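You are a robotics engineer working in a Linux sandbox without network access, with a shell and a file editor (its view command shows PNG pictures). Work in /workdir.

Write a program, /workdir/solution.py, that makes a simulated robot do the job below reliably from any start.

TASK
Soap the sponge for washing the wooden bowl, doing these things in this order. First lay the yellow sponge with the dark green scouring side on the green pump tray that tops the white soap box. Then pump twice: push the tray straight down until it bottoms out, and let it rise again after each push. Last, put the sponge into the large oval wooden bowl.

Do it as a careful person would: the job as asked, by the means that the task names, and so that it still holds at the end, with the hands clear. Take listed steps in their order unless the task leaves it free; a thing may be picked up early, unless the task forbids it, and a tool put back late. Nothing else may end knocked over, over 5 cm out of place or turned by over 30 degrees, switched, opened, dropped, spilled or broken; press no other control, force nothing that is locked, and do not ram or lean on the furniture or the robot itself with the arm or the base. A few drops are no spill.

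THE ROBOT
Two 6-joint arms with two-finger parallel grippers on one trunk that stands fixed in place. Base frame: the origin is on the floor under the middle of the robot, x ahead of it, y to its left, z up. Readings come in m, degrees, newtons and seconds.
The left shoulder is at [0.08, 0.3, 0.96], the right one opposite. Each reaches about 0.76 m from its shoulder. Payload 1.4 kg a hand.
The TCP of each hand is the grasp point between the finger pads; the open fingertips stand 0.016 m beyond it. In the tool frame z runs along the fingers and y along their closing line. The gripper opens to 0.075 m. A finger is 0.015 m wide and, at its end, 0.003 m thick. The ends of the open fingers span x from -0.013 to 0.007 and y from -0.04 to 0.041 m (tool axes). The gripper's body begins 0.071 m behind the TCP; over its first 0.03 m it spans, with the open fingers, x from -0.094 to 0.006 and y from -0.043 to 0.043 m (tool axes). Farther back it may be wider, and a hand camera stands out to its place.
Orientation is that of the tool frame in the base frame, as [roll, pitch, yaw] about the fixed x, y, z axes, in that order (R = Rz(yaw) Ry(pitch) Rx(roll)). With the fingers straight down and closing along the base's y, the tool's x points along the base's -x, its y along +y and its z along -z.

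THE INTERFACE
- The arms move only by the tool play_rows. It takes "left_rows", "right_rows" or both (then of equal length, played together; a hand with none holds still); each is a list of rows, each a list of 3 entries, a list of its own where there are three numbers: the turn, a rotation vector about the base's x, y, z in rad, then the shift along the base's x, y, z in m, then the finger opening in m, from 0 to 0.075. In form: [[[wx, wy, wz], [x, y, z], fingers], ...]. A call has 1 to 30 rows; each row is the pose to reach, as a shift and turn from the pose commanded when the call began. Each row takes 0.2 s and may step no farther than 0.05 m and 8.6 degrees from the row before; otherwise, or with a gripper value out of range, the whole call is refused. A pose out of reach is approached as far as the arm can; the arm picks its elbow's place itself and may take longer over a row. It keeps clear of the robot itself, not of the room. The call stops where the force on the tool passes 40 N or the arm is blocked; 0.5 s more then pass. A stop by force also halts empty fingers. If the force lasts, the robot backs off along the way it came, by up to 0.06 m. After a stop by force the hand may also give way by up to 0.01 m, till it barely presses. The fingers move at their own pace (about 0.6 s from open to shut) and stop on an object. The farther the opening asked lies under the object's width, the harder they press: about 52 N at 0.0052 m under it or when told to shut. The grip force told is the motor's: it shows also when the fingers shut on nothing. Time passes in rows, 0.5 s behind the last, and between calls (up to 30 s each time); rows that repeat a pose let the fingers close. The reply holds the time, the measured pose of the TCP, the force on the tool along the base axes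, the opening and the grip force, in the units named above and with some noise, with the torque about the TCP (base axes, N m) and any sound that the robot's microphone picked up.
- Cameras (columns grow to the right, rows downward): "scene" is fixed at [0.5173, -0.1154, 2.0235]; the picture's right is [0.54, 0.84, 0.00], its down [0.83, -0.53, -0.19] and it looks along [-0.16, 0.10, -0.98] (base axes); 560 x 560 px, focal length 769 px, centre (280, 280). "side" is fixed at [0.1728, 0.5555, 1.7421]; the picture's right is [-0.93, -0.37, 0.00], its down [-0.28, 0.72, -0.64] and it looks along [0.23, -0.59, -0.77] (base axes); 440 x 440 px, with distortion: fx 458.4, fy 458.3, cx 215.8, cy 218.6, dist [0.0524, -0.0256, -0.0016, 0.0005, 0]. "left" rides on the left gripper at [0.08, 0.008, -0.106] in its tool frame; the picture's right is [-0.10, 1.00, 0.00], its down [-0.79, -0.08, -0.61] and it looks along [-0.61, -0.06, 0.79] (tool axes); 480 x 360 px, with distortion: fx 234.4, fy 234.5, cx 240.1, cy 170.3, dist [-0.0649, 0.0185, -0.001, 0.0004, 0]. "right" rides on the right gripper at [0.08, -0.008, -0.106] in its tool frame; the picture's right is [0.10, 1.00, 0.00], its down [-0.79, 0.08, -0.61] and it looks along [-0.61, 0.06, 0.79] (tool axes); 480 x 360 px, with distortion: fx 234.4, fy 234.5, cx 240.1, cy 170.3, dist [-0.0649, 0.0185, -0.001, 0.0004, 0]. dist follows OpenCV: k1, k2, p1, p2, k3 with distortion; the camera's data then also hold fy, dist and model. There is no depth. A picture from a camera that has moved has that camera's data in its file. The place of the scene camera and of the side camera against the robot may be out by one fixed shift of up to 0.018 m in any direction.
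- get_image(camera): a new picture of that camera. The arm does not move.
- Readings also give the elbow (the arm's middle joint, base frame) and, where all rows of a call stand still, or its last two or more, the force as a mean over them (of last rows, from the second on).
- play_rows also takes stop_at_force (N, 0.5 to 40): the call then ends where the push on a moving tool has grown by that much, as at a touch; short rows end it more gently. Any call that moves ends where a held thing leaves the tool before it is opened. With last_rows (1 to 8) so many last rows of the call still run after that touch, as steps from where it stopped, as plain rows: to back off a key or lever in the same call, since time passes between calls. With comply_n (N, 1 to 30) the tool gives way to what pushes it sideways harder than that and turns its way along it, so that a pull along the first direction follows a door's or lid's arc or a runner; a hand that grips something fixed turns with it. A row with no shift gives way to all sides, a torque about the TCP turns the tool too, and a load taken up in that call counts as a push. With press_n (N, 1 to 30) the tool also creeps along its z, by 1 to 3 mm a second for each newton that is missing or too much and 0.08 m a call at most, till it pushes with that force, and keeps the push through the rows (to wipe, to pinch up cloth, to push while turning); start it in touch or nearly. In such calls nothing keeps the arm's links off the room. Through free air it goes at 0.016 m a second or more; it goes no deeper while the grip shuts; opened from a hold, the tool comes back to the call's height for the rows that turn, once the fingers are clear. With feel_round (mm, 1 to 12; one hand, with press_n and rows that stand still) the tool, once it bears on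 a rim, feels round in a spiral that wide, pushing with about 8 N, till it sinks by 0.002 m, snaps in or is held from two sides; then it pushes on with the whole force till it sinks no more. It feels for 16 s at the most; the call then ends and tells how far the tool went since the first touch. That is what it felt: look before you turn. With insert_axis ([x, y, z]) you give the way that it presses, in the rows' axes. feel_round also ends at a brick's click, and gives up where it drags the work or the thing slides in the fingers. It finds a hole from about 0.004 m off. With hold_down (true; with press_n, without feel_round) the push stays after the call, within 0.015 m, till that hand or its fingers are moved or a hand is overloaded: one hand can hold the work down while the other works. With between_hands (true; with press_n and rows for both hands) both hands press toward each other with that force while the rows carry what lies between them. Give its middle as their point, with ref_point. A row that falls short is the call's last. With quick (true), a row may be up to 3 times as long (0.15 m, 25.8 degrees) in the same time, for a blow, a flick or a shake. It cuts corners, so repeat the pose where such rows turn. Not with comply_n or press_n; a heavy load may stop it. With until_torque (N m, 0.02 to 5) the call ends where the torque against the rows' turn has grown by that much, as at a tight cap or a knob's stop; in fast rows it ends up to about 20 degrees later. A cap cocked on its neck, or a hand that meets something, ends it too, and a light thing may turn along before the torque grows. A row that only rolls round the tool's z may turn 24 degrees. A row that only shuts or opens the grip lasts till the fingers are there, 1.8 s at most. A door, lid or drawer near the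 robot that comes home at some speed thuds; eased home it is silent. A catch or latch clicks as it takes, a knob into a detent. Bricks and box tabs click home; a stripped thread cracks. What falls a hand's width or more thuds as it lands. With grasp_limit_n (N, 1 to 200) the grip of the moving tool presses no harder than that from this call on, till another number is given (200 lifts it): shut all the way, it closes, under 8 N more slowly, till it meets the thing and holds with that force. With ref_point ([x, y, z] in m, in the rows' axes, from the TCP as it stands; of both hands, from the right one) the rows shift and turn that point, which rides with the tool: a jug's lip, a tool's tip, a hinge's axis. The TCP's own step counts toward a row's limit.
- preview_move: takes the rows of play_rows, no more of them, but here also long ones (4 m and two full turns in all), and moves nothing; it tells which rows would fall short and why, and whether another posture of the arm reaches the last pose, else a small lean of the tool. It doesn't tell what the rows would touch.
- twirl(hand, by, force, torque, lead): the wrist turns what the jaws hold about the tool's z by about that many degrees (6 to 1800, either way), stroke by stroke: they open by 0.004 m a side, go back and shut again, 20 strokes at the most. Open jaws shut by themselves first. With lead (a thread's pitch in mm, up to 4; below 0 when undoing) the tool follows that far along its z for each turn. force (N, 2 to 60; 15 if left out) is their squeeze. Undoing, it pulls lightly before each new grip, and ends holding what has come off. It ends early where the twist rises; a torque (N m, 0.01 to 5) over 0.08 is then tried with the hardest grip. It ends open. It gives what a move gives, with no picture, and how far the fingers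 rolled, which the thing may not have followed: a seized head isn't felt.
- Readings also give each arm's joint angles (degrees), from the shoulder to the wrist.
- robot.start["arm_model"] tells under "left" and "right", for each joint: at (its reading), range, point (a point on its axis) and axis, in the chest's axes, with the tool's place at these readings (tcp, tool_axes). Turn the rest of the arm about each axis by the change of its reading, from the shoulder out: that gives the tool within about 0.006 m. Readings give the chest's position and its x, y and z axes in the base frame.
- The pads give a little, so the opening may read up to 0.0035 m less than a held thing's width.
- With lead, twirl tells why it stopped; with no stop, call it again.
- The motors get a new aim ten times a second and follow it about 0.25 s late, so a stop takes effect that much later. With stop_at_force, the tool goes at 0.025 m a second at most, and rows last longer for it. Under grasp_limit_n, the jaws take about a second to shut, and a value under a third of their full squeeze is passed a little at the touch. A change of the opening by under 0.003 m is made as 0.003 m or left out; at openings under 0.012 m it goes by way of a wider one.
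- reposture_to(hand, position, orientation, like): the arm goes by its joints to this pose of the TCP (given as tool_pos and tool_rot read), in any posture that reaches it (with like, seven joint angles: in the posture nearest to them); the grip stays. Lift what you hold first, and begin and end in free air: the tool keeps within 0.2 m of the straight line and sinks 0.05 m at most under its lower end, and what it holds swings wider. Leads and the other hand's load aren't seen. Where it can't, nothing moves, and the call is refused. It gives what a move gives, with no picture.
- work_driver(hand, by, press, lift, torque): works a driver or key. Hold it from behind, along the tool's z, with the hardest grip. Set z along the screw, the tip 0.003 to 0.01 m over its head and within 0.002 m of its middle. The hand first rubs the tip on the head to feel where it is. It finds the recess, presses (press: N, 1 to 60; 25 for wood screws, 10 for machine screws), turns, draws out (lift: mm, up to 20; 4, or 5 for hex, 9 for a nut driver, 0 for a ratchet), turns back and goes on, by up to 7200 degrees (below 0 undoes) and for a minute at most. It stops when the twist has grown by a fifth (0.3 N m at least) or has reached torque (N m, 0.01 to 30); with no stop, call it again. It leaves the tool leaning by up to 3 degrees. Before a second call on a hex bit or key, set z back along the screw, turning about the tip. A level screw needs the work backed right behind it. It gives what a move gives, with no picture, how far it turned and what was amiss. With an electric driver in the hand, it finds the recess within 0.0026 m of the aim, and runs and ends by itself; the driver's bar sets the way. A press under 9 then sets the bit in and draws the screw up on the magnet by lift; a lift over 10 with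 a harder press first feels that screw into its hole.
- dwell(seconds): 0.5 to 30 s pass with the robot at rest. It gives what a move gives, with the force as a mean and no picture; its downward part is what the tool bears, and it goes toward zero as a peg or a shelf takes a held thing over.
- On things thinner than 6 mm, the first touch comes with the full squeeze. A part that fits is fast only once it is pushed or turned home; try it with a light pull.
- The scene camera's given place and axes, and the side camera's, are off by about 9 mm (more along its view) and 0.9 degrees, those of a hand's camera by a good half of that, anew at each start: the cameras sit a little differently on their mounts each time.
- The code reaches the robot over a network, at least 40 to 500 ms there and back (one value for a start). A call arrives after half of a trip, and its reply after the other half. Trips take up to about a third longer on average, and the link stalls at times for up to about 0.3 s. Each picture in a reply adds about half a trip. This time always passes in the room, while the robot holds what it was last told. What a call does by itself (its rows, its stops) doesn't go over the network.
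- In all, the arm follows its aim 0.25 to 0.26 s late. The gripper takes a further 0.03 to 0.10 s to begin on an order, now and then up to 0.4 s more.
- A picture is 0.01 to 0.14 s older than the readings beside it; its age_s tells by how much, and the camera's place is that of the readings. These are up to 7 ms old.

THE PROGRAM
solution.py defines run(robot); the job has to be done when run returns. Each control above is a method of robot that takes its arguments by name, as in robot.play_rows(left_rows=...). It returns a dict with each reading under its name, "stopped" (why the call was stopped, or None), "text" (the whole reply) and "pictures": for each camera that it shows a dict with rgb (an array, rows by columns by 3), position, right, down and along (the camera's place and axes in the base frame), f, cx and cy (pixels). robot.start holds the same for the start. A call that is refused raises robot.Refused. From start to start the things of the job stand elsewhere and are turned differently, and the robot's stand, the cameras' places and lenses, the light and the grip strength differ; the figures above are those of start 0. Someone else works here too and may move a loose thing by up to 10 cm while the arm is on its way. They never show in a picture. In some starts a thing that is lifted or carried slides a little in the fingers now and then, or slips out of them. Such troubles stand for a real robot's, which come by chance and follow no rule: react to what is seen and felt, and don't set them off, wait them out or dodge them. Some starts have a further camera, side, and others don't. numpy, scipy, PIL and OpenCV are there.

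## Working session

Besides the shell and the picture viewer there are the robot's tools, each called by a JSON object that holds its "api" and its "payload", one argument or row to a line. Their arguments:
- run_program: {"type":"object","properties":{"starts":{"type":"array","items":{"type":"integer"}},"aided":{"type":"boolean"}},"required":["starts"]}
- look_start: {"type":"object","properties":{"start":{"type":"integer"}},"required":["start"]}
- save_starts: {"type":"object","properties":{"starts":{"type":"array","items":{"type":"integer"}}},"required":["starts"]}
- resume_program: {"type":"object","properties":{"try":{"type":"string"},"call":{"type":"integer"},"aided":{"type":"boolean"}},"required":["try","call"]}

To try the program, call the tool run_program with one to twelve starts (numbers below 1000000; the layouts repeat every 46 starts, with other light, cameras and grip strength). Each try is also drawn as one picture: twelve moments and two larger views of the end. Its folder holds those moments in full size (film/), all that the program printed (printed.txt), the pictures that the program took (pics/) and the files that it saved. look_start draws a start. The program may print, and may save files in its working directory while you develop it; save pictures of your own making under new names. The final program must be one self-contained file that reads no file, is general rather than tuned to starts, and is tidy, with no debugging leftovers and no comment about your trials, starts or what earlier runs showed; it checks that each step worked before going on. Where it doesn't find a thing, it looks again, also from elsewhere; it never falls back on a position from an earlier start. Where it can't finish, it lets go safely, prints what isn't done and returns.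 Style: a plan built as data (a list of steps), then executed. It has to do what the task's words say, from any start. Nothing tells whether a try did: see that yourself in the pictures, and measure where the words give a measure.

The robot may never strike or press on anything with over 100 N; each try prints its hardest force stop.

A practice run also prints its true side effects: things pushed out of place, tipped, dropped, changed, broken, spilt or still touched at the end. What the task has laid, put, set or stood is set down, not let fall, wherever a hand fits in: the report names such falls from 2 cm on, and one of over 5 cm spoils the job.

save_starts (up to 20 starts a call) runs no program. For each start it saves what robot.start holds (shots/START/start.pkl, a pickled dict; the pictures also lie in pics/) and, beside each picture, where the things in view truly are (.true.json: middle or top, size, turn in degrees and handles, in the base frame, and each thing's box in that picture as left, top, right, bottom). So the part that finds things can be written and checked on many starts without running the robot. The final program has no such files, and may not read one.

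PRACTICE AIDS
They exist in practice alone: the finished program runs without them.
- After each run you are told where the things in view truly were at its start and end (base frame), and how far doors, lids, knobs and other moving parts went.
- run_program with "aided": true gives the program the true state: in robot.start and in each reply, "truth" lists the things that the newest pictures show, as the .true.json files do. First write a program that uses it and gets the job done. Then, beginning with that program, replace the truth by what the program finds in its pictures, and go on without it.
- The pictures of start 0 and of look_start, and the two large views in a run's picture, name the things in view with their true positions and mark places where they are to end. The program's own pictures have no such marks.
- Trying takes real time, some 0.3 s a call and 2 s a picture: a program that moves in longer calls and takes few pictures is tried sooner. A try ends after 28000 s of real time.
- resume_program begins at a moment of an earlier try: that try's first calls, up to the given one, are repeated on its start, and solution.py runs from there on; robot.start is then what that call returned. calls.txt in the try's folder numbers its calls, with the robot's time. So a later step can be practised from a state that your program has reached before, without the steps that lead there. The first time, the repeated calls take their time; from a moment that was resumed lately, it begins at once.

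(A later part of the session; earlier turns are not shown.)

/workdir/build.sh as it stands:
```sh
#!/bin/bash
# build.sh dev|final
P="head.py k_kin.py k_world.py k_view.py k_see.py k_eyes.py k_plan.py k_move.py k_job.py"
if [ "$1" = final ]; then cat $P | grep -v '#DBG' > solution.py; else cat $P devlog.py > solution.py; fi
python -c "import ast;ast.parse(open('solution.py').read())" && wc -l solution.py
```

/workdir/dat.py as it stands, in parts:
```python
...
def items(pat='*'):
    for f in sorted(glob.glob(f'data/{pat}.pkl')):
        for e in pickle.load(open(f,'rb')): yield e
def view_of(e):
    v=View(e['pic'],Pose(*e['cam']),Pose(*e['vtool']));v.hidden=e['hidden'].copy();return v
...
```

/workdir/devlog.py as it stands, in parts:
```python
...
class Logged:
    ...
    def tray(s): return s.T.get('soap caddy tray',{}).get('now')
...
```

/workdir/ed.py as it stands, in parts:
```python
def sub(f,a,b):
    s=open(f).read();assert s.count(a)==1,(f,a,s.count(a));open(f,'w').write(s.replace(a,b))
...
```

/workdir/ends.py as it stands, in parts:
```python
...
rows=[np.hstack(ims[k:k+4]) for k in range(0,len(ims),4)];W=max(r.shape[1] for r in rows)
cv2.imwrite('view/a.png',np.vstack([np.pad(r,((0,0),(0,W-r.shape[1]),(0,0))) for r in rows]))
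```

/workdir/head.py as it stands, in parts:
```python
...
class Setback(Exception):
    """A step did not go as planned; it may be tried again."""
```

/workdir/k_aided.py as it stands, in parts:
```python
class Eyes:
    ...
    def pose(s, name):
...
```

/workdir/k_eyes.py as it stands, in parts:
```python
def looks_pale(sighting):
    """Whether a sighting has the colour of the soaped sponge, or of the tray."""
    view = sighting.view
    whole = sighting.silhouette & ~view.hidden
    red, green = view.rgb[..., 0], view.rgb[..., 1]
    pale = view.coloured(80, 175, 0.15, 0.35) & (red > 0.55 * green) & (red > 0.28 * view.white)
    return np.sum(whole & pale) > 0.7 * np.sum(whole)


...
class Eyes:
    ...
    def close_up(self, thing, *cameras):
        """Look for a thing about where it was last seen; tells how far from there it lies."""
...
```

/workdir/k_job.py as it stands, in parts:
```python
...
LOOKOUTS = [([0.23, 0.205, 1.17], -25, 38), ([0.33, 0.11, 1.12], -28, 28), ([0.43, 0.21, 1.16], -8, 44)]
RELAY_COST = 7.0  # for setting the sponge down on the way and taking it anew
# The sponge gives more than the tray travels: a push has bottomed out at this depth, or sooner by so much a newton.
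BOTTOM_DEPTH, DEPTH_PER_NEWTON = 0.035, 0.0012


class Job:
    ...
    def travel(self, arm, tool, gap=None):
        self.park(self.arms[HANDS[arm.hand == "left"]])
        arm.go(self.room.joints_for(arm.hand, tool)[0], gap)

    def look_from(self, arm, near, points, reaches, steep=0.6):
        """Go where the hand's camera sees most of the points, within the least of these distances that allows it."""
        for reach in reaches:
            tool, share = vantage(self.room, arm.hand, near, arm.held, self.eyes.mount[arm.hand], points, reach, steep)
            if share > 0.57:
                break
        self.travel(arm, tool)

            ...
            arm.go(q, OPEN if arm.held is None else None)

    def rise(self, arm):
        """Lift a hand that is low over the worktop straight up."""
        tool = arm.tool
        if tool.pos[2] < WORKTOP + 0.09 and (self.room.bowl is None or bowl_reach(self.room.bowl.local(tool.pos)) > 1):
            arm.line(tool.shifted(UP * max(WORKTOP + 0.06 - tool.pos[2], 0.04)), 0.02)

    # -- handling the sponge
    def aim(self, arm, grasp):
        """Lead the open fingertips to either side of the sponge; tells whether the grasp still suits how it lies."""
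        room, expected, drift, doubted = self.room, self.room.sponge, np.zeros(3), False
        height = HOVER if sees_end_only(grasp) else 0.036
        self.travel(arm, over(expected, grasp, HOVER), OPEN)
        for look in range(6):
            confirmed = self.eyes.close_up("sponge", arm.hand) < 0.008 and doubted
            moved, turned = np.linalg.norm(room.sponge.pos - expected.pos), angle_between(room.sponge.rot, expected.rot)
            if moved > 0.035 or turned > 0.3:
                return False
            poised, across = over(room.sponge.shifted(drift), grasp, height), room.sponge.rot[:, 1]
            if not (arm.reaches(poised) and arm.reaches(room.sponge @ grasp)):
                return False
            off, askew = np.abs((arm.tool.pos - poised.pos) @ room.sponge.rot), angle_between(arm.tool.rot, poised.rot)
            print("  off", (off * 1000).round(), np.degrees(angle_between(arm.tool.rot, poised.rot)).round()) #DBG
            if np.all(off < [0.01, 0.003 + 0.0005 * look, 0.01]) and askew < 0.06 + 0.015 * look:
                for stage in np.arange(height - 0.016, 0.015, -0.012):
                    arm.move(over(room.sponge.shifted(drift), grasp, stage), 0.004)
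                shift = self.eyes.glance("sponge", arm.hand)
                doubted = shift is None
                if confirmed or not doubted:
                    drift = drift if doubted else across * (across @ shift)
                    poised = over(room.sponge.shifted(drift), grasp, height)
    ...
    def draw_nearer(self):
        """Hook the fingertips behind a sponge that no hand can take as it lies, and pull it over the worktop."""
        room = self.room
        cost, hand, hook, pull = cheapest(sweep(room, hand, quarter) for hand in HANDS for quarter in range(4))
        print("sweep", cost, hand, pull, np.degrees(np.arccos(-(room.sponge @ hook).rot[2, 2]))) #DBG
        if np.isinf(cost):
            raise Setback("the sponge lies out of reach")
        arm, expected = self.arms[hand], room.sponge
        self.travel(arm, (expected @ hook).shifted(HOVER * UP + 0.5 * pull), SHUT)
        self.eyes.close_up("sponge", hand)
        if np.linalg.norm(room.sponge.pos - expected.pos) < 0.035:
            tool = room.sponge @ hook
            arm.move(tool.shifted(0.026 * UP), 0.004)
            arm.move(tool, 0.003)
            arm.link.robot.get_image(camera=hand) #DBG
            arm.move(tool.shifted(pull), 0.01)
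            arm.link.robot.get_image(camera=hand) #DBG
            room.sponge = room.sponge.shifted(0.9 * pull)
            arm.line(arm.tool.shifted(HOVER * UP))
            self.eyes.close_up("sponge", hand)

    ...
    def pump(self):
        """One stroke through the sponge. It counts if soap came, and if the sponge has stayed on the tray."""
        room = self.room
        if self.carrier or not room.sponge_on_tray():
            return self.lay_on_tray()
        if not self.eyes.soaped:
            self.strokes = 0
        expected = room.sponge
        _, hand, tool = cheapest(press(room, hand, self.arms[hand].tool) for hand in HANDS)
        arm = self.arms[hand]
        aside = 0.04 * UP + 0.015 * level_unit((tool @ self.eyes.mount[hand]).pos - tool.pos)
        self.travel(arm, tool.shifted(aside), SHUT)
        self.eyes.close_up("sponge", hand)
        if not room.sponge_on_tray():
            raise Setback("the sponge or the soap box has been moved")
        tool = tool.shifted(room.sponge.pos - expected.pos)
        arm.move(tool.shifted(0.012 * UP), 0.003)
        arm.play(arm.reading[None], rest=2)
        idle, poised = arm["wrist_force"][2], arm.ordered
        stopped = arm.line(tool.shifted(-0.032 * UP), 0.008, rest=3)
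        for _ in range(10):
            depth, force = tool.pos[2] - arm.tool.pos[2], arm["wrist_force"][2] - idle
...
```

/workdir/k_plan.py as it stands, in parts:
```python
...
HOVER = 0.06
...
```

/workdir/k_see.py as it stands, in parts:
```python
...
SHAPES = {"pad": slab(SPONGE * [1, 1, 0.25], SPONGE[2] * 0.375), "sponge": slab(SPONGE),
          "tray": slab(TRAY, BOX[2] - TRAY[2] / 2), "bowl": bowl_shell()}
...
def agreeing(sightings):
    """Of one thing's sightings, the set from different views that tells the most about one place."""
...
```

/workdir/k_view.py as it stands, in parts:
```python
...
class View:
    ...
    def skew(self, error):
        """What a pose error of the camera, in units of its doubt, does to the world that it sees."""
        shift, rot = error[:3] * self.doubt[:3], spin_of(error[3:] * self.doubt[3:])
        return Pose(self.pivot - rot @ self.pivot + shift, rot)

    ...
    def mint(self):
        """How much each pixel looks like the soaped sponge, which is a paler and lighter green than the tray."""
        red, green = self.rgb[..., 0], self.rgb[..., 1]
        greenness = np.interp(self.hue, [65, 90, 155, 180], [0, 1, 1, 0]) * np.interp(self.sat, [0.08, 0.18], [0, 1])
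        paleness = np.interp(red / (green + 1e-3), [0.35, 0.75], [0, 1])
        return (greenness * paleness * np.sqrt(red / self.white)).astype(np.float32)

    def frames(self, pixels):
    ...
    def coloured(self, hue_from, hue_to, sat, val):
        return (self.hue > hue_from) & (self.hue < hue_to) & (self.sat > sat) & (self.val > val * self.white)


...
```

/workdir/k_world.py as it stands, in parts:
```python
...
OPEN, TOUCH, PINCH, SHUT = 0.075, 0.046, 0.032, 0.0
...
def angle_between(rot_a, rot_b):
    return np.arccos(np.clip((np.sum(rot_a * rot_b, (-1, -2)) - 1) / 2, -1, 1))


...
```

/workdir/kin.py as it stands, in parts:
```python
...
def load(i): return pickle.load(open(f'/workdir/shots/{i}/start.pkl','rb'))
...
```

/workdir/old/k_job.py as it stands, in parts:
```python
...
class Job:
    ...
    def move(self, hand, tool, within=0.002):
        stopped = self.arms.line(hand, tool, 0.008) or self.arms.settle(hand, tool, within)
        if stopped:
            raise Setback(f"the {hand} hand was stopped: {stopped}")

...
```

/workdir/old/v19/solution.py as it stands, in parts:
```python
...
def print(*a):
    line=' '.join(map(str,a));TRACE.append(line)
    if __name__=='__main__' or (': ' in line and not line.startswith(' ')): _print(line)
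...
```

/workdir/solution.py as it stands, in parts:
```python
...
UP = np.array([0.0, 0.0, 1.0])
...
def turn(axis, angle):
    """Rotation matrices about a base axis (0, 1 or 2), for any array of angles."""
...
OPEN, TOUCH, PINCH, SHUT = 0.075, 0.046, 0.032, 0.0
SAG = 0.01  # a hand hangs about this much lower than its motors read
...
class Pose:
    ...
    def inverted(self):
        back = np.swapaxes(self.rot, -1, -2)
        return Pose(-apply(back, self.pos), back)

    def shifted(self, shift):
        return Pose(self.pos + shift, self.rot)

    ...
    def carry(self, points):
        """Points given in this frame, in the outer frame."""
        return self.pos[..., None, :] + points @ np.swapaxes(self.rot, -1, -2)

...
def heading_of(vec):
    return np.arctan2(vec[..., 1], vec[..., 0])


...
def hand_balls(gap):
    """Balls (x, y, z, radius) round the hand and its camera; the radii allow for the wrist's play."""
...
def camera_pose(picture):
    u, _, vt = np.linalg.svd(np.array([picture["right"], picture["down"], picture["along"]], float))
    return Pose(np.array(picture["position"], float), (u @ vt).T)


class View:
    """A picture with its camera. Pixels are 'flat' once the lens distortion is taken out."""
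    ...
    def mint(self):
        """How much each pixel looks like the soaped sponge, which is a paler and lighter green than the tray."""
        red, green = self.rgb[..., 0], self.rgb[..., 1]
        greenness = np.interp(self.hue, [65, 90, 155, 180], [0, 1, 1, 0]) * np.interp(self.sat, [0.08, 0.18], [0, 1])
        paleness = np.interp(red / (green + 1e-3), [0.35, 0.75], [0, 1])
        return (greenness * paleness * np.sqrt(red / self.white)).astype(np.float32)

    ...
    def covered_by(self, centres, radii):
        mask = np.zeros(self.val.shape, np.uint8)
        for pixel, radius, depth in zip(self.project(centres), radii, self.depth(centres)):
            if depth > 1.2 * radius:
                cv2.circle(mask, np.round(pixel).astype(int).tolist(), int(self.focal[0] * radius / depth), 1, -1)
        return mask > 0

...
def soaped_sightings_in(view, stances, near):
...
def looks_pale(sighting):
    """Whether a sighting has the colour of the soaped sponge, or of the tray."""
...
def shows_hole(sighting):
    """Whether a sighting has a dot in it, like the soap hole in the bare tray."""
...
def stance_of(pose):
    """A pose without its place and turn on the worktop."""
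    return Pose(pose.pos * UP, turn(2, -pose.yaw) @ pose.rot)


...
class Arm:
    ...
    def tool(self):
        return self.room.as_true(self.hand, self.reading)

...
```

```bash
cd /workdir && ls runs/039_start224/pics/*.png | xargs -n1 basename | tr '\n' ' '; cat > pm.py <<'E'
import sys,cv2,numpy as np
# pm.py ncols height dir name name ...
n,H,d=int(sys.argv[1]),int(sys.argv[2]),sys.argv[3];ims=[]
for a in sys.argv[4:]:
    im=cv2.imread(f'runs/{d}/pics/{a}.png');im=cv2.resize(im,(int(im.shape[1]*H/im.shape[0]),H),interpolation=cv2.INTER_AREA);cv2.putText(im,a,(3,H-6),0,0.5,(255,0,255),1);ims.append(im)
rows=[np.hstack(ims[k:k+n]) for k in range(0,len(ims),n)];W=max(r.shape[1] for r in rows)
cv2.imwrite('view/a.png',np.vstack([np.pad(r,((0,0),(0,W-r.shape[1]),(0,0))) for r in rows]))
E
cat runs/039_start224/pics/011_left.json 2>/dev/null | head -c 600
```

```text
000_left.png 000_right.png 000_scene.png 000_side.png 004_scene.png 005_side.png 006_left.png 007_right.png 011_left.png 014_left.png 016_left.png 027_scene.png 028_side.png 029_left.png 030_right.png 034_left.png 038_left.png 040_left.png 043_left.png 051_left.png 052_left.png 055_left.png 069_left.png 072_left.png 085_left.png 088_left.png 090_left.png 094_scene.png 095_side.png 096_left.png 097_right.png 101_left.png 105_scene.png 106_side.png 107_left.png 108_right.png 112_left.png 115_left.png 120_scene.png 121_side.png 122_left.png 123_right.png 127_left.png 131_scene.png 132_side.png 133_left.png 134_right.png 138_left.png 141_scene.png 142_side.png 143_left.png 144_right.png 148_left.png 151_scene.png 152_side.png 153_left.png 154_right.png 158_left.png 161_scene.png 162_side.png 163_left.png 164_right.png 168_left.png {"position": [0.3156, 0.2475, 1.0232], "right": [0.8635, 0.5038, 0.0231], "down":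 [0.0497, -0.1308, 0.9901], "along": [0.5019, -0.8538, -0.138], "f": 234.4, "cx": 240.1, "cy": 170.3, "fy": 234.5, "dist": [-0.0649, 0.0185, -0.001, 0.0004, 0], "model": "radial", "age_s": 0.027}
```

View /workdir/runs/039_start224/film.png

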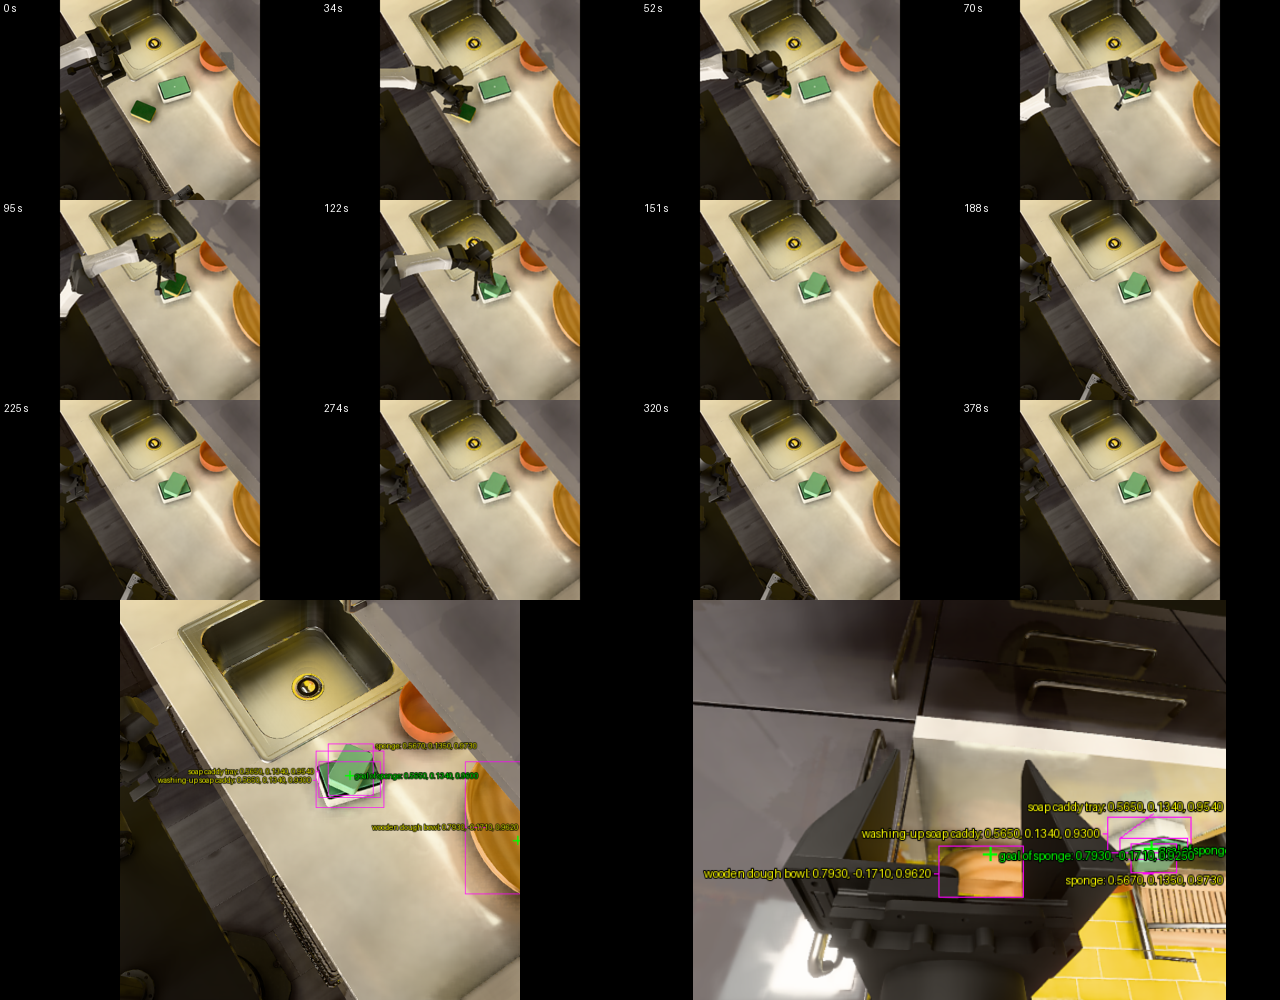

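```bash
cd /workdir && python pm.py 4 270 039_start224 011_left 016_left 034_left 051_left 072_left 085_left 088_left 090_left 101_left 112_left 115_left 127_left 138_left 148_left 158_left 168_left
```

```text
(no output)
```

View /workdir/view/a.png

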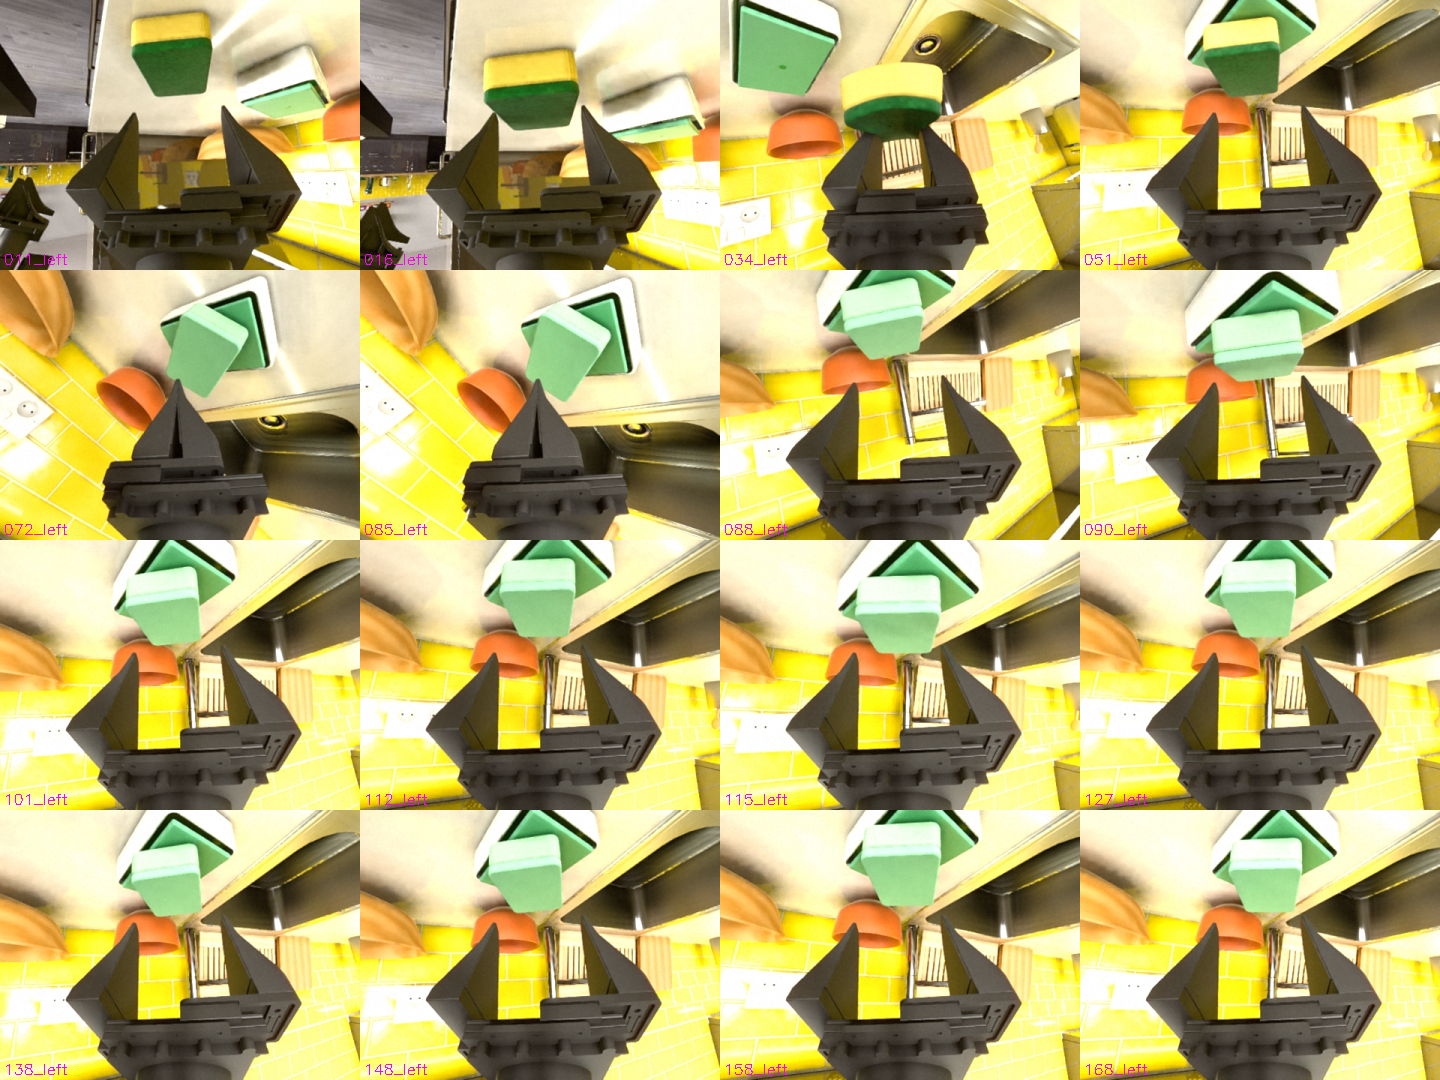

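```bash
cd /workdir && export OMP_NUM_THREADS=1 && cat > off224.py <<'E'
import json,sys
exec(open('solution.py').read())
np.set_printoptions(precision=3,suppress=True,linewidth=200)
def pic(d,name):
    p=json.load(open(f'runs/{d}/pics/{name}.json'));p['rgb']=cv2.imread(f'runs/{d}/pics/{name}.png')[:,:,::-1];return p
def handview(d,name,mount):
    p=pic(d,name);pose=camera_pose(p).shifted(-SAG*UP);v=View(p,pose,pose@mount.inverted())
    b=hand_balls(OPEN);v.hidden|=v.covered_by(v.tool.carry(b[:,:3]),b[:,3]+0.002);return v
d='039_start224'
mount=Pose(np.array([0.307,0.3015,0.8853]),Rotation.from_euler('xyz',[179.7,0.3,179.9],degrees=True).as_matrix()).inverted()@camera_pose(json.load(open('start0/pics/000_left.json')))
if __name__=='__main__':
  for name in '088 090 101 112 115 127 138 148 158 168'.split():
    v=handview(d,name+'_left',mount);yaw=heading_of(v.tool.rot[:,2])
    near=Pose(np.array([0.567,0.135,0.974]),turn(2,np.radians(165-45-180+0)+0))
    near=Pose(near.pos,turn(2,heading_of(np.cross(v.tool.rot[:,1],UP))))
    f=soaped_sightings_in(v,[stance_of(near)],near)
    o=[]
    for s in f:
        whole=s.silhouette&~v.hidden
        o.append((round(float(s.merit),2),looks_pale(s),shows_hole(s),np.percentile(v.sat[whole],[5,15,30,50]),np.percentile(v.hue[whole],[5,15,50,95]),np.percentile(v.mint[whole],[5,15,50])))
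    print(name,np.degrees(near.yaw).round(),v.white,o)
E
python off224.py; python - <<'E'
import cv2,numpy as np
im=cv2.imread('/workdir/runs/039_start224/pics/127_left.png')[:,:,::-1]
for y in range(14,130,6): print(y,im[y,230],im[y,205], im[y,270])
E
```

```text
088 33.0 0.99922645 [(0.99, np.True_, np.False_, array([0.111, 0.123, 0.159, 0.231]), array([101.173, 105.47 , 109.671, 142.308]), array([0.284, 0.388, 0.754]))]
090 32.0 0.9993234 [(0.97, np.False_, np.False_, array([0.114, 0.125, 0.148, 0.191]), array([ 95.096, 100.868, 110.974, 141.703]), array([0.292, 0.398, 0.75 ]))]
101 30.0 0.99939245 [(0.84, np.False_, np.False_, array([0.071, 0.093, 0.135, 0.324]), array([ 96.843, 102.97 , 108.237, 148.836]), array([0.   , 0.11 , 0.698]))]
112 32.0 0.9992197 [(0.93, np.True_, np.False_, array([0.116, 0.139, 0.183, 0.327]), array([102.58 , 105.851, 110.392, 139.656]), array([0.33, 0.52, 0.7 ]))]
115 33.0 0.99943244 [(0.7, np.False_, np.False_, array([0.041, 0.056, 0.099, 0.237]), array([ 86.649,  96.981, 105.307, 158.256]), array([0.   , 0.   , 0.682]))]
127 32.0 0.99941283 [(0.77, np.False_, np.False_, array([0.048, 0.069, 0.116, 0.322]), array([ 90.525, 100.447, 108.575, 155.204]), array([0.   , 0.   , 0.688]))]
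138 30.0 0.9994234 [(0.86, np.False_, np.False_, array([0.064, 0.082, 0.129, 0.318]), array([ 95.661, 103.006, 108.33 , 150.567]), array([0.   , 0.007, 0.709]))]
148 30.0 0.99938256 [(0.87, np.False_, np.False_, array([0.086, 0.104, 0.15 , 0.324]), array([100.214, 104.309, 109.145, 144.901]), array([0.045, 0.214, 0.697]))]
158 31.0 0.99939954 [(0.7, np.False_, np.False_, array([0.047, 0.067, 0.118, 0.33 ]), array([ 90.383, 100.334, 108.768, 154.177]), array([0.   , 0.   , 0.678]))]
168 32.0 0.9994518 [(0.63, np.False_, np.False_, array([0.017, 0.036, 0.083, 0.321]), array([ 64.38 ,  84.132, 107.667, 168.692]), array([0.   , 0.   , 0.706]))]
14 [145 226 168] [254 254 254] [ 86 181 103]
20 [107 201 131] [252 252 249] [ 65 152  81]
26 [ 61 131  68] [123 138 102] [210 255 209]
32 [243 255 237] [247 255 245] [229 252 224]
38 [245 255 239] [246 253 241] [239 255 236]
44 [247 255 241] [252 255 246] [239 255 235]
50 [247 255 242] [246 253 240] [244 255 239]
56 [215 253 215] [223 252 218] [218 255 227]
62 [229 255 247] [231 255 247] [230 255 247]
68 [196 255 205] [210 255 225] [162 228 159]
74 [148 210 139] [144 209 139] [154 212 140]
80 [153 214 144] [150 211 143] [154 216 141]
86 [152 214 142] [154 216 145] [161 224 147]
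92 [155 215 142] [156 217 147] [163 226 151]
98 [156 218 143] [158 219 146] [162 223 146]
104 [163 223 145] [160 216 143] [164 224 146]
110 [166 225 149] [181 216 153] [170 230 151]
116 [171 229 150] [75 49 18] [169 227 149]
122 [173 230 151] [154 126  83] [169 227 147]
128 [186 233 155] [184  93  30] [189 225 140]
```

```bash
cd /workdir && cat dat.py closetest.py glancetest.py harvest.py; ls data | wc -l; du -sh data; cat ed.py
```

```text
import glob,pickle,numpy as np,cv2,builtins
src=''.join(l for f in "head.py k_kin.py k_world.py k_view.py k_see.py k_eyes.py k_plan.py k_move.py k_job.py".split() for l in open(f) if '#DBG' not in l)
exec(compile(src,'sol','exec'))
np.set_printoptions(precision=0,suppress=True,linewidth=200)
def items(pat='*'):
    for f in sorted(glob.glob(f'data/{pat}.pkl')):
        for e in pickle.load(open(f,'rb')): yield e
def view_of(e):
    v=View(e['pic'],Pose(*e['cam']),Pose(*e['vtool']));v.hidden=e['hidden'].copy();return v
def tile(ims,n,w=240):
    ims=[cv2.resize(i,(w,w*i.shape[0]//i.shape[1]),interpolation=cv2.INTER_AREA) for i in ims];ims+=[ims[0]*0]*(-len(ims)%n)
    cv2.imwrite('view/a.png',np.vstack([np.hstack(ims[k:k+n]) for k in range(0,len(ims),n)]))
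def draw(e,v,poses,text=''):
    im=np.array(e['pic']['rgb'],np.uint8)[:,:,::-1].copy()
    for p,c in zip(poses,[(255,0,255),(255,255,0),(0,0,255)]):
        if p is not None: cv2.polylines(im,[v.project(v.rim(p.carry(SHAPES['sponge']))[0]).round().astype(np.int32)],True,c,1,cv2.LINE_AA)
    im=im[:250,70:410];cv2.putText(im,'%s:%d %s'%(e['run'][9:],e['idx'],text),(3,244),0,0.7,(255,255,255),2);return im
from seeshow import *
for f in ('k_eyes.py',): exec(open(f).read())
class FA:
    def __init__(s,st): s.state=st;s.held={h:None for h in HANDS}
    def tool(s,h): return toolof(s.state,h)
    def joints(s,h): return jointsof(s.state,h)
    def opening(s,h): return s.state[h+'_finger_gap']
    def picture(s,c): return s.pic
def truepose(T,n):
    r=room_of(T);return getattr(r,n)
if __name__=='__main__':
  ims=[]
  for d in sys.argv[1:]:
    L=pickle.load(open('runs/'+d+'/log.pkl','rb'));fa=FA(L[0][2]);room=Room();ey=Eyes(fa,room);T={};step=''
    for i,(n,k,r) in enumerate(L):
        for t in r.get('truth',[]): T[t['name']]=t
        if n=='mark': step=k[0]
        if n=='play_rows': fa.state=r
        if n=='get_image' and k['camera'] in HANDS and not step.startswith(('find','take')):
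            h=k['camera'];fa.pic=r['pictures'][h];tp=truepose(T,'sponge')
            if 0.02<fa.opening(h)<0.05 or np.linalg.norm(fa.tool(h).pos-tp.pos)>0.15 or tp.pos[0]>0.7: continue
            room.sponge=tp;t=time.time();p=ey.close_up(h,'sponge')
            if p is None: print(d,i,'NONE');ims.append(draw(ey.view(h),[]));continue
            w=np.degrees(Rotation.from_matrix(p.rot@tp.rot.T).as_rotvec())
            print(d,i,h[0],ey.last.shape,'%.2f'%ey.last.merit,'S' if looks_soaped(ey.last) else 'd',(p.pos-tp.pos)*1000,w,'dist %.0f'%(1000*np.linalg.norm(fa.tool(h).pos-tp.pos)),'%.1fs'%(time.time()-t))
            if ey.last.merit<0.6: ims.append(draw(ey.last.view,[ey.last]))
  if ims: sheet(ims[:16],4,300)
import sys,pickle,glob,re
exec(open('replay.py').read())
out=[];ims=[]
for d in sorted(sum([glob.glob(f'runs/{p}_*') for p in sys.argv[1:]],[])):
    try: L=pickle.load(open(d+'/log.pkl','rb'));tr=open(d+'/trace.txt').read()
    except Exception: continue
    gl=[int(m) for m in re.findall(r'(\d+) glance box',tr)]
    if not gl: continue
    fr=FR(L[0][2]);lg=Logged(fr);job=Job(lg);room=job.room;bel=None
    for i,(n,k,r) in enumerate(L[:gl[-1]+1]):
        lg.note(r)
        if n=='play_rows': job.eyes.link.state=r
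        if n=='saw' and 'mis' in k:
            h,p,w,q,th=k['mis'];room.misread[h]=Pose(p,spin_of(np.radians(w)))
            if 'box' in th: bel=th['box'][0]
        if n=='get_image':
            h=k['camera'];fr.pics[h]=r['pictures'][h];lg.log=lg.log[:1]
            if i in gl:
                arm=job.arms[h];t=lg.true('box');room.box=Pose(bel*[1,1,0]+WORKTOP*UP,t.rot)
                m=re.findall(r'(\d+) (?:release|vantage) .*?true-believed \[(.*?)\]',tr);e=np.array(min(m,key=lambda a:abs(int(a[0])-i))[1].split(),float)/1000
                arm.held=arm.tool.inverted()@lg.true('sponge').shifted(-e)
                view=job.eyes.view(h);pose=view.tool@arm.tool.inverted()@room.box
                shift,ov=nudge(view,'tray',False,pose);arm.held=None
                like=np.mean(masks(view,'tray',False),0,dtype=np.float32)
                parts=cv2.connectedComponents(opened((like>0.3)&~view.hidden,5))[1]
                w0=view.silhouette(pose.shifted(shift).carry(SHAPES['tray']))&~view.hidden;blob=np.isin(parts,parts[w0])&(parts>0)
                def cover(p):
                    w=view.silhouette(p.carry(SHAPES['tray']))&~view.hidden;return np.sum(blob&w)/max(np.sum(blob|w),1)
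                fw=room.box.rot[:,0]*np.sign(room.box.rot[:,0]@(arm.tool.pos-view.pos+view.tool.pos-arm.tool.pos))
                print(d[5:],i,'tilt %.0f'%np.degrees(np.arccos(-arm.tool.rot[2,2])),'ov %.2f'%ov,'along',' '.join('%.2f'%cover(pose.shifted(shift+s*fw)) for s in(-.08,-.05,-.03,.03,.05)),'moved %.0f'%(1000*np.linalg.norm((t.pos-bel)[:2])),(shift@room.box.rot*1000).round())
            elif h in HANDS and job.arms[h]['finger_gap']>0.073: job.eyes.view(h)
# replays logged runs with the build that made them and keeps every close look at the sponge
import sys,pickle,numpy as np,types,inspect
for d in sys.argv[1:]:
    src=open(f'runs/{d}/solution.py').read().replace('robot.save()','pass')
    m=types.ModuleType('m');sys.modules['m']=m;exec(compile(src,'sol','exec'),m.__dict__)
    L=pickle.load(open(f'runs/{d}/log.pkl','rb'));calls=[(i,e) for i,e in enumerate(L) if e[0] in('play_rows','get_image')]
    class R:
        Refused=type('Refused',(Exception,),{});start=L[0][2];i=0
        def nxt(s,**k):
            s.idx,e=calls[s.i];s.i+=1;s.last=e[2];return e[2]
        play_rows=get_image=nxt
    r=R();out=[];view=m.Eyes.view
    def spy(self,camera):
        v=view(self,camera);st=[f.function for f in inspect.stack()[1:6]]
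        fr=next((f for f in inspect.stack()[1:4] if f.function in('close_up','glance')),None)
        if fr and fr.frame.f_locals['thing']=='sponge':
            a=self.arms[camera];t=self.link.robot.true('sponge');P=lambda p:(p.pos,p.rot)
            out.append(dict(run=d,idx=r.idx,kind=fr.function,by=st[st.index(fr.function)+1],hand=camera,pic=r.last['pictures'][camera],cam=(v.pos,v.axes.T),vtool=P(v.tool),tool=P(a.tool),hidden=v.hidden,
              known=P(self.room.sponge),box=P(self.room.box),soaped=self.soaped,true=P(t),top=self.link.robot.T['sponge']['top_z'],gap=a['finger_gap']))
        return v
    m.Eyes.view=spy;m.print=lambda *a:None
    m.run(r);pickle.dump(out,open(f'data/{d}.pkl','wb'));print(d,r.i,len(calls),len(out),flush=True)
29
326M	data
def sub(f,a,b):
    s=open(f).read();assert s.count(a)==1,(f,a,s.count(a));open(f,'w').write(s.replace(a,b))
def between(f,a,b,new):
    s=open(f).read();i=s.index(a);j=s.index(b,i) if b else len(s);open(f,'w').write(s[:i]+new+s[j:])
```

```bash
cd /workdir && export OMP_NUM_THREADS=1 && ls data | tr '\n' ' ' && (timeout 560 python harvest.py $(cd runs; ls -d 036_*) > /tmp/h1.txt 2>&1 & timeout 560 python harvest.py $(cd runs; ls -d 035_*) > /tmp/h2.txt 2>&1; wait); cat /tmp/h1.txt /tmp/h2.txt | tail -30
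```

```text
027_start57.pkl 027_start60.pkl 027_start64.pkl 027_start67.pkl 027_start68.pkl 027_start69.pkl 027_start70.pkl 027_start71.pkl 027_start72.pkl 027_start73.pkl 027_start74.pkl 027_start75.pkl 028_start76.pkl 028_start77.pkl 028_start78.pkl 028_start79.pkl 028_start80.pkl 028_start81.pkl 028_start82.pkl 028_start83.pkl 028_start84.pkl 028_start85.pkl 028_start86.pkl 028_start87.pkl 034_start81.pkl 034_start95.pkl 035_start105.pkl 035_start81.pkl 035_start95.pkl 036_start106 124 124 13
036_start107 120 120 13
036_start108 161 161 19
036_start109 153 153 13
036_start110 169 169 20
036_start111 124 124 13
036_start112 119 119 13
036_start113 106 106 13
036_start114 107 107 13
036_start115 133 133 15
036_start116 151 151 19
036_start117 133 133 15
035_start100 127 127 16
035_start101 119 119 13
035_start102 201 201 26
035_start103 168 168 20
035_start104 167 167 21
035_start105 174 174 22
035_start81 135 135 14
035_start83 138 138 19
035_start95 134 134 15
035_start97 145 145 21
035_start98 159 159 19
035_start99 113 113 13
```

```bash
cd /workdir && export OMP_NUM_THREADS=1 && cat > burnt.py <<'E'
import sys
from dat import *
import dat
variant,part=sys.argv[1],int(sys.argv[2])
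def mint_new(self):
    red, green = self.rgb[..., 0], self.rgb[..., 1]
    least = np.interp(green, [0.93, 0.99], [0.08, 0.025])
    greenness = np.interp(self.hue, [65, 90, 155, 180], [0, 1, 1, 0]) * np.clip((self.sat / least - 1) / 1.25, 0, 1)
    paleness = np.interp(red / (green + 1e-3), [0.35, 0.75], [0, 1])
    return (greenness * paleness * np.sqrt(red / self.white)).astype(np.float32)
def pale_new(sighting):
    view = sighting.view
    whole = sighting.silhouette & ~view.hidden
    red, green = view.rgb[..., 0], view.rgb[..., 1]
    pale = view.coloured(80, 175, 0.15, 0.35) & (red > 0.55 * green) & (red > 0.28 * view.white)
    burnt = (green > 0.95) & (view.sat <= 0.15)
    return np.sum(whole & pale) > max(0.7 * np.sum(whole & ~burnt), 0.35 * np.sum(whole))
if 'm' in variant:
    p=functools.cached_property(mint_new);p.__set_name__(View,'mint');View.mint=p
if 'p' in variant: dat.looks_pale=looks_pale=pale_new
res=[]
E=[e for e in items('03[56]*') if e['kind']=='close_up' and e['soaped']][part::2]
for e in E:
    for gain in (1.0,1.25):
        e2=dict(e,pic=dict(e['pic'],rgb=np.clip(np.asarray(e['pic']['rgb'],float)*gain,0,255)));v=view_of(e2);known=Pose(*e['known']);true=Pose(*e['true'])
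        f=[s for s in soaped_sightings_in(v,[stance_of(known)],known) if looks_pale(s) and not shows_hole(s)]
        g=agreeing(f);rel=None
        if g: rel=(Pose(*e['vtool']).inverted()@(g[0].skew@g[0].pose)).pos
        res.append((e['run'],e['idx'],gain,g[0].merit if g else 0,rel))
pickle.dump(res,open(f'/tmp/burnt_{variant}_{part}.pkl','wb'))
E
time (for v in o p mp; do python burnt.py $v 0 & python burnt.py $v 1; wait; done)
cat > burntrep.py <<'E'
import pickle,numpy as np,sys
R={v:sum([pickle.load(open(f'/tmp/burnt_{v}_{p}.pkl','rb')) for p in (0,1)],[]) for v in sys.argv[1:]}
ref={(a,b):r for a,b,g,m,r in R['o'] if g==1}
for v,res in R.items():
    for gain in (1.0,1.25):
        x=[r for r in res if r[2]==gain];err=np.array([np.abs(r[4]-ref[r[:2]]) for r in x if r[4] is not None and ref[r[:2]] is not None])*1000
        print(v,gain,len(x),'missed',sum(r[4] is None for r in x),'merit %.2f'%np.mean([r[3] for r in x]),'dev p50',np.percentile(err,50,0).round(1),'p95',np.percentile(err,95,0).round(1),'max',err.max(0).round(1))
E
python burntrep.py o p mp
```

```text
o 1.0 128 missed 1 merit 0.94 dev p50 [0. 0. 0.] p95 [0. 0. 0.] max [0. 0. 0.]
o 1.25 128 missed 3 merit 0.92 dev p50 [0.1 0.1 0.4] p95 [0.6 0.4 1.5] max [2.5 1.1 5.2]
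p 1.0 128 missed 1 merit 0.94 dev p50 [0. 0. 0.] p95 [0. 0. 0.] max [0. 0. 0.]
p 1.25 128 missed 1 merit 0.93 dev p50 [0.1 0.1 0.4] p95 [0.6 0.5 1.7] max [ 3.7  3.4 17. ]
mp 1.0 128 missed 1 merit 0.94 dev p50 [0. 0. 0.] p95 [0.  0.  0.2] max [0.5 0.2 1. ]
mp 1.25 128 missed 1 merit 0.94 dev p50 [0.1 0.1 0.4] p95 [0.6 0.4 1.5] max [1.3 1.1 3.2]
real	2m48.850s
user	5m7.558s
sys	0m20.904s
```

```bash
cd /workdir && export OMP_NUM_THREADS=1 && python - <<'E'
from ed import *
sub('k_view.py','''        """How much each pixel looks like the soaped sponge, which is a paler and lighter green than the tray."""
        red, green = self.rgb[..., 0], self.rgb[..., 1]
        greenness = np.interp(self.hue, [65, 90, 155, 180], [0, 1, 1, 0]) * np.interp(self.sat, [0.08, 0.18], [0, 1])
''','''        """How much each pixel looks like the soaped sponge, which is a paler and lighter green than the tray.
        Where the picture is burnt out, a trace of green is enough."""
        red, green = self.rgb[..., 0], self.rgb[..., 1]
        tint = self.sat / np.interp(green, [0.93, 0.99], [0.08, 0.025])
        greenness = np.interp(self.hue, [65, 90, 155, 180], [0, 1, 1, 0]) * np.interp(tint, [1, 2.25], [0, 1])
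''')
sub('k_see.py','''    """Whether a sighting has the colour of the soaped sponge, or of the tray."""''','''    """Whether a sighting has the colour of the soaped sponge or of the tray, where the picture is not burnt out."""''')
sub('k_see.py','''    return np.sum(whole & pale) > 0.7 * np.sum(whole)
''','''    burnt = (green > 0.95) & (view.sat <= 0.15)
    return np.sum(whole & pale) > max(0.7 * np.sum(whole & ~burnt), 0.35 * np.sum(whole))
''')
sub('k_job.py','''    # -- handling the sponge
''','''    # -- handling the sponge
    def spot_sponge(self, arm):
        """Look for the sponge with a hand that is poised over it, if need be from elsewhere; tells how far it lies
        from where it was. The hand comes back unless the sponge has been moved."""
        try:
            return self.eyes.close_up("sponge", arm.hand)
        except Setback:
            poised = arm.tool
        self.look_from(arm, poised, self.room.sponge.carry(SHAPES["sponge"][::20]), [0.07], steep=0.8)
        moved = self.eyes.close_up("sponge", arm.hand)
        if moved < MOVED:
            self.travel(arm, poised.shifted(0.025 * UP))
            arm.move(poised, 0.003)
        return moved

''')
E
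grep -n 'close_up("sponge"\|0\.035' k_job.py
```

```text
9:BOTTOM_DEPTH, DEPTH_PER_NEWTON = 0.035, 0.0012
67:            confirmed = self.eyes.close_up("sponge", arm.hand) < 0.008 and doubted
69:            if moved > 0.035 or turned > 0.3:
118:        self.travel(arm, over(pose, grasp, 0.035))
150:            self.eyes.close_up("sponge", arm.hand)
200:        self.eyes.close_up("sponge", hand)
201:        if np.linalg.norm(room.sponge.pos - expected.pos) < 0.035:
210:            self.eyes.close_up("sponge", hand)
269:        self.eyes.close_up("sponge", hand)
289:        if self.eyes.close_up("sponge", hand) > 0.03:
301:        high = (arm.tool_at(path) @ arm.held).pos[:, 2] > WORKTOP + BOWL[2] + 0.035Traceback (most recent call last):
  File "<stdin>", line 11, in <module>
  File "/workdir/ed.py", line 2, in sub
    s=open(f).read();assert s.count(a)==1,(f,a,s.count(a));open(f,'w').write(s.replace(a,b))
                            ^^^^^^^^^^^^^
AssertionError: ('k_see.py', '    """Whether a sighting has the colour of the soaped sponge, or of the tray."""', 0)
```

```bash
cd /workdir && export OMP_NUM_THREADS=1 && grep -n "def looks_pale" k_*.py && grep -n "tint" k_view.py && python - <<'E'
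from ed import *
f='k_eyes.py'
sub(f,'''    """Whether a sighting has the colour of the soaped sponge, or of the tray."""''','''    """Whether a sighting has the colour of the soaped sponge or of the tray, where the picture is not burnt out."""''')
sub(f,'''    return np.sum(whole & pale) > 0.7 * np.sum(whole)
''','''    burnt = (green > 0.95) & (view.sat <= 0.15)
    return np.sum(whole & pale) > max(0.7 * np.sum(whole & ~burnt), 0.35 * np.sum(whole))
''')
f='k_job.py'
sub(f,'''    # -- handling the sponge
''','''    # -- handling the sponge
    def spot_sponge(self, arm):
        """Look for the sponge with a hand that is poised over it, if need be from elsewhere; tells how far it lies
        from where it was. The hand comes back unless the sponge has been moved."""
        try:
            if FORCE_ELSEWHERE: raise Setback("test") #DBG
            return self.eyes.close_up("sponge", arm.hand)
        except Setback:
            poised = arm.tool
        self.look_from(arm, poised, self.room.sponge.carry(SHAPES["sponge"][::20]), [0.07], steep=0.8)
        print("  elsewhere", (1000 * (arm.tool.pos - poised.pos)).round(), np.degrees(angle_between(arm.tool.rot, poised.rot)).round()) #DBG
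        moved = self.eyes.close_up("sponge", arm.hand)
        if moved < MOVED:
            self.travel(arm, poised.shifted(0.025 * UP))
            arm.move(poised, 0.003)
        return moved

''')
sub(f,'''RELAY_COST = 7.0  # for setting the sponge down on the way and taking it anew
''','''RELAY_COST = 7.0  # for setting the sponge down on the way and taking it anew
MOVED = 0.035  # a sponge that is seen so far from where it was needs a new plan
FORCE_ELSEWHERE = True #DBG
''')
sub(f,'confirmed = self.eyes.close_up("sponge", arm.hand) < 0.008 and doubted','confirmed = self.spot_sponge(arm) < 0.008 and doubted')
sub(f,'if moved > 0.035 or turned > 0.3:','if moved > MOVED or turned > 0.3:')
sub(f,'''        self.eyes.close_up("sponge", hand)
        if np.linalg.norm(room.sponge.pos - expected.pos) < 0.035:
''','''        if self.spot_sponge(arm) < MOVED:
''')
sub(f,'''        arm, expected = self.arms[hand], room.sponge
        self.travel(arm, (expected @ hook).shifted(HOVER * UP + 0.5 * pull), SHUT)
''','''        arm = self.arms[hand]
        self.travel(arm, (room.sponge @ hook).shifted(HOVER * UP + 0.5 * pull), SHUT)
''')
sub(f,'''        self.travel(arm, tool.shifted(aside), SHUT)
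        self.eyes.close_up("sponge", hand)
''','''        self.travel(arm, tool.shifted(aside), SHUT)
        self.spot_sponge(arm)
''')
E
./build.sh final && python off224.py && ./build.sh dev
```

```text
k_eyes.py:3:def looks_pale(sighting):
87:        tint = self.sat / np.interp(green, [0.93, 0.99], [0.08, 0.025])
88:        greenness = np.interp(self.hue, [65, 90, 155, 180], [0, 1, 1, 0]) * np.interp(tint, [1, 2.25], [0, 1])
1733 solution.py
088 33.0 0.99922645 [(1.0, np.True_, np.False_, array([0.111, 0.123, 0.159, 0.233]), array([101.531, 105.52 , 109.703, 142.308]), array([0.698, 0.74 , 0.869]))]
090 32.0 0.9993234 [(1.0, np.True_, np.False_, array([0.114, 0.125, 0.148, 0.191]), array([ 94.653, 100.858, 110.971, 141.682]), array([0.663, 0.751, 0.901]))]
101 30.0 0.99939245 [(0.98, np.True_, np.False_, array([0.071, 0.092, 0.135, 0.323]), array([ 96.946, 103.004, 108.238, 148.853]), array([0.667, 0.698, 0.801]))]
112 32.0 0.9992197 [(1.0, np.True_, np.False_, array([0.116, 0.139, 0.182, 0.326]), array([102.897, 105.897, 110.428, 139.707]), array([0.632, 0.662, 0.762]))]
115 33.0 0.99943244 [(1.0, np.True_, np.False_, array([0.041, 0.056, 0.099, 0.238]), array([ 86.388,  96.823, 105.285, 158.256]), array([0.386, 0.663, 0.794]))]
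127 32.0 0.99941283 [(0.97, np.True_, np.False_, array([0.048, 0.069, 0.115, 0.322]), array([ 90.881, 100.652, 108.634, 155.336]), array([0.593, 0.681, 0.772]))]
138 30.0 0.9994234 [(0.99, np.True_, np.False_, array([0.064, 0.082, 0.129, 0.318]), array([ 95.274, 102.783, 108.305, 150.573]), array([0.675, 0.712, 0.812]))]
148 30.0 0.99938256 [(1.0, np.True_, np.False_, array([0.086, 0.104, 0.15 , 0.324]), array([ 99.836, 104.28 , 109.14 , 144.887]), array([0.655, 0.689, 0.791]))]
158 31.0 0.99939954 [(0.99, np.True_, np.False_, array([0.047, 0.067, 0.117, 0.33 ]), array([ 90.923, 100.605, 108.781, 154.683]), array([0.581, 0.665, 0.761]))]
168 32.0 0.9994518 [(0.93, np.True_, np.False_, array([0.017, 0.036, 0.082, 0.321]), array([ 64.314,  83.936, 107.703, 168.828]), array([0.   , 0.106, 0.743]))]
1826 solution.py
```

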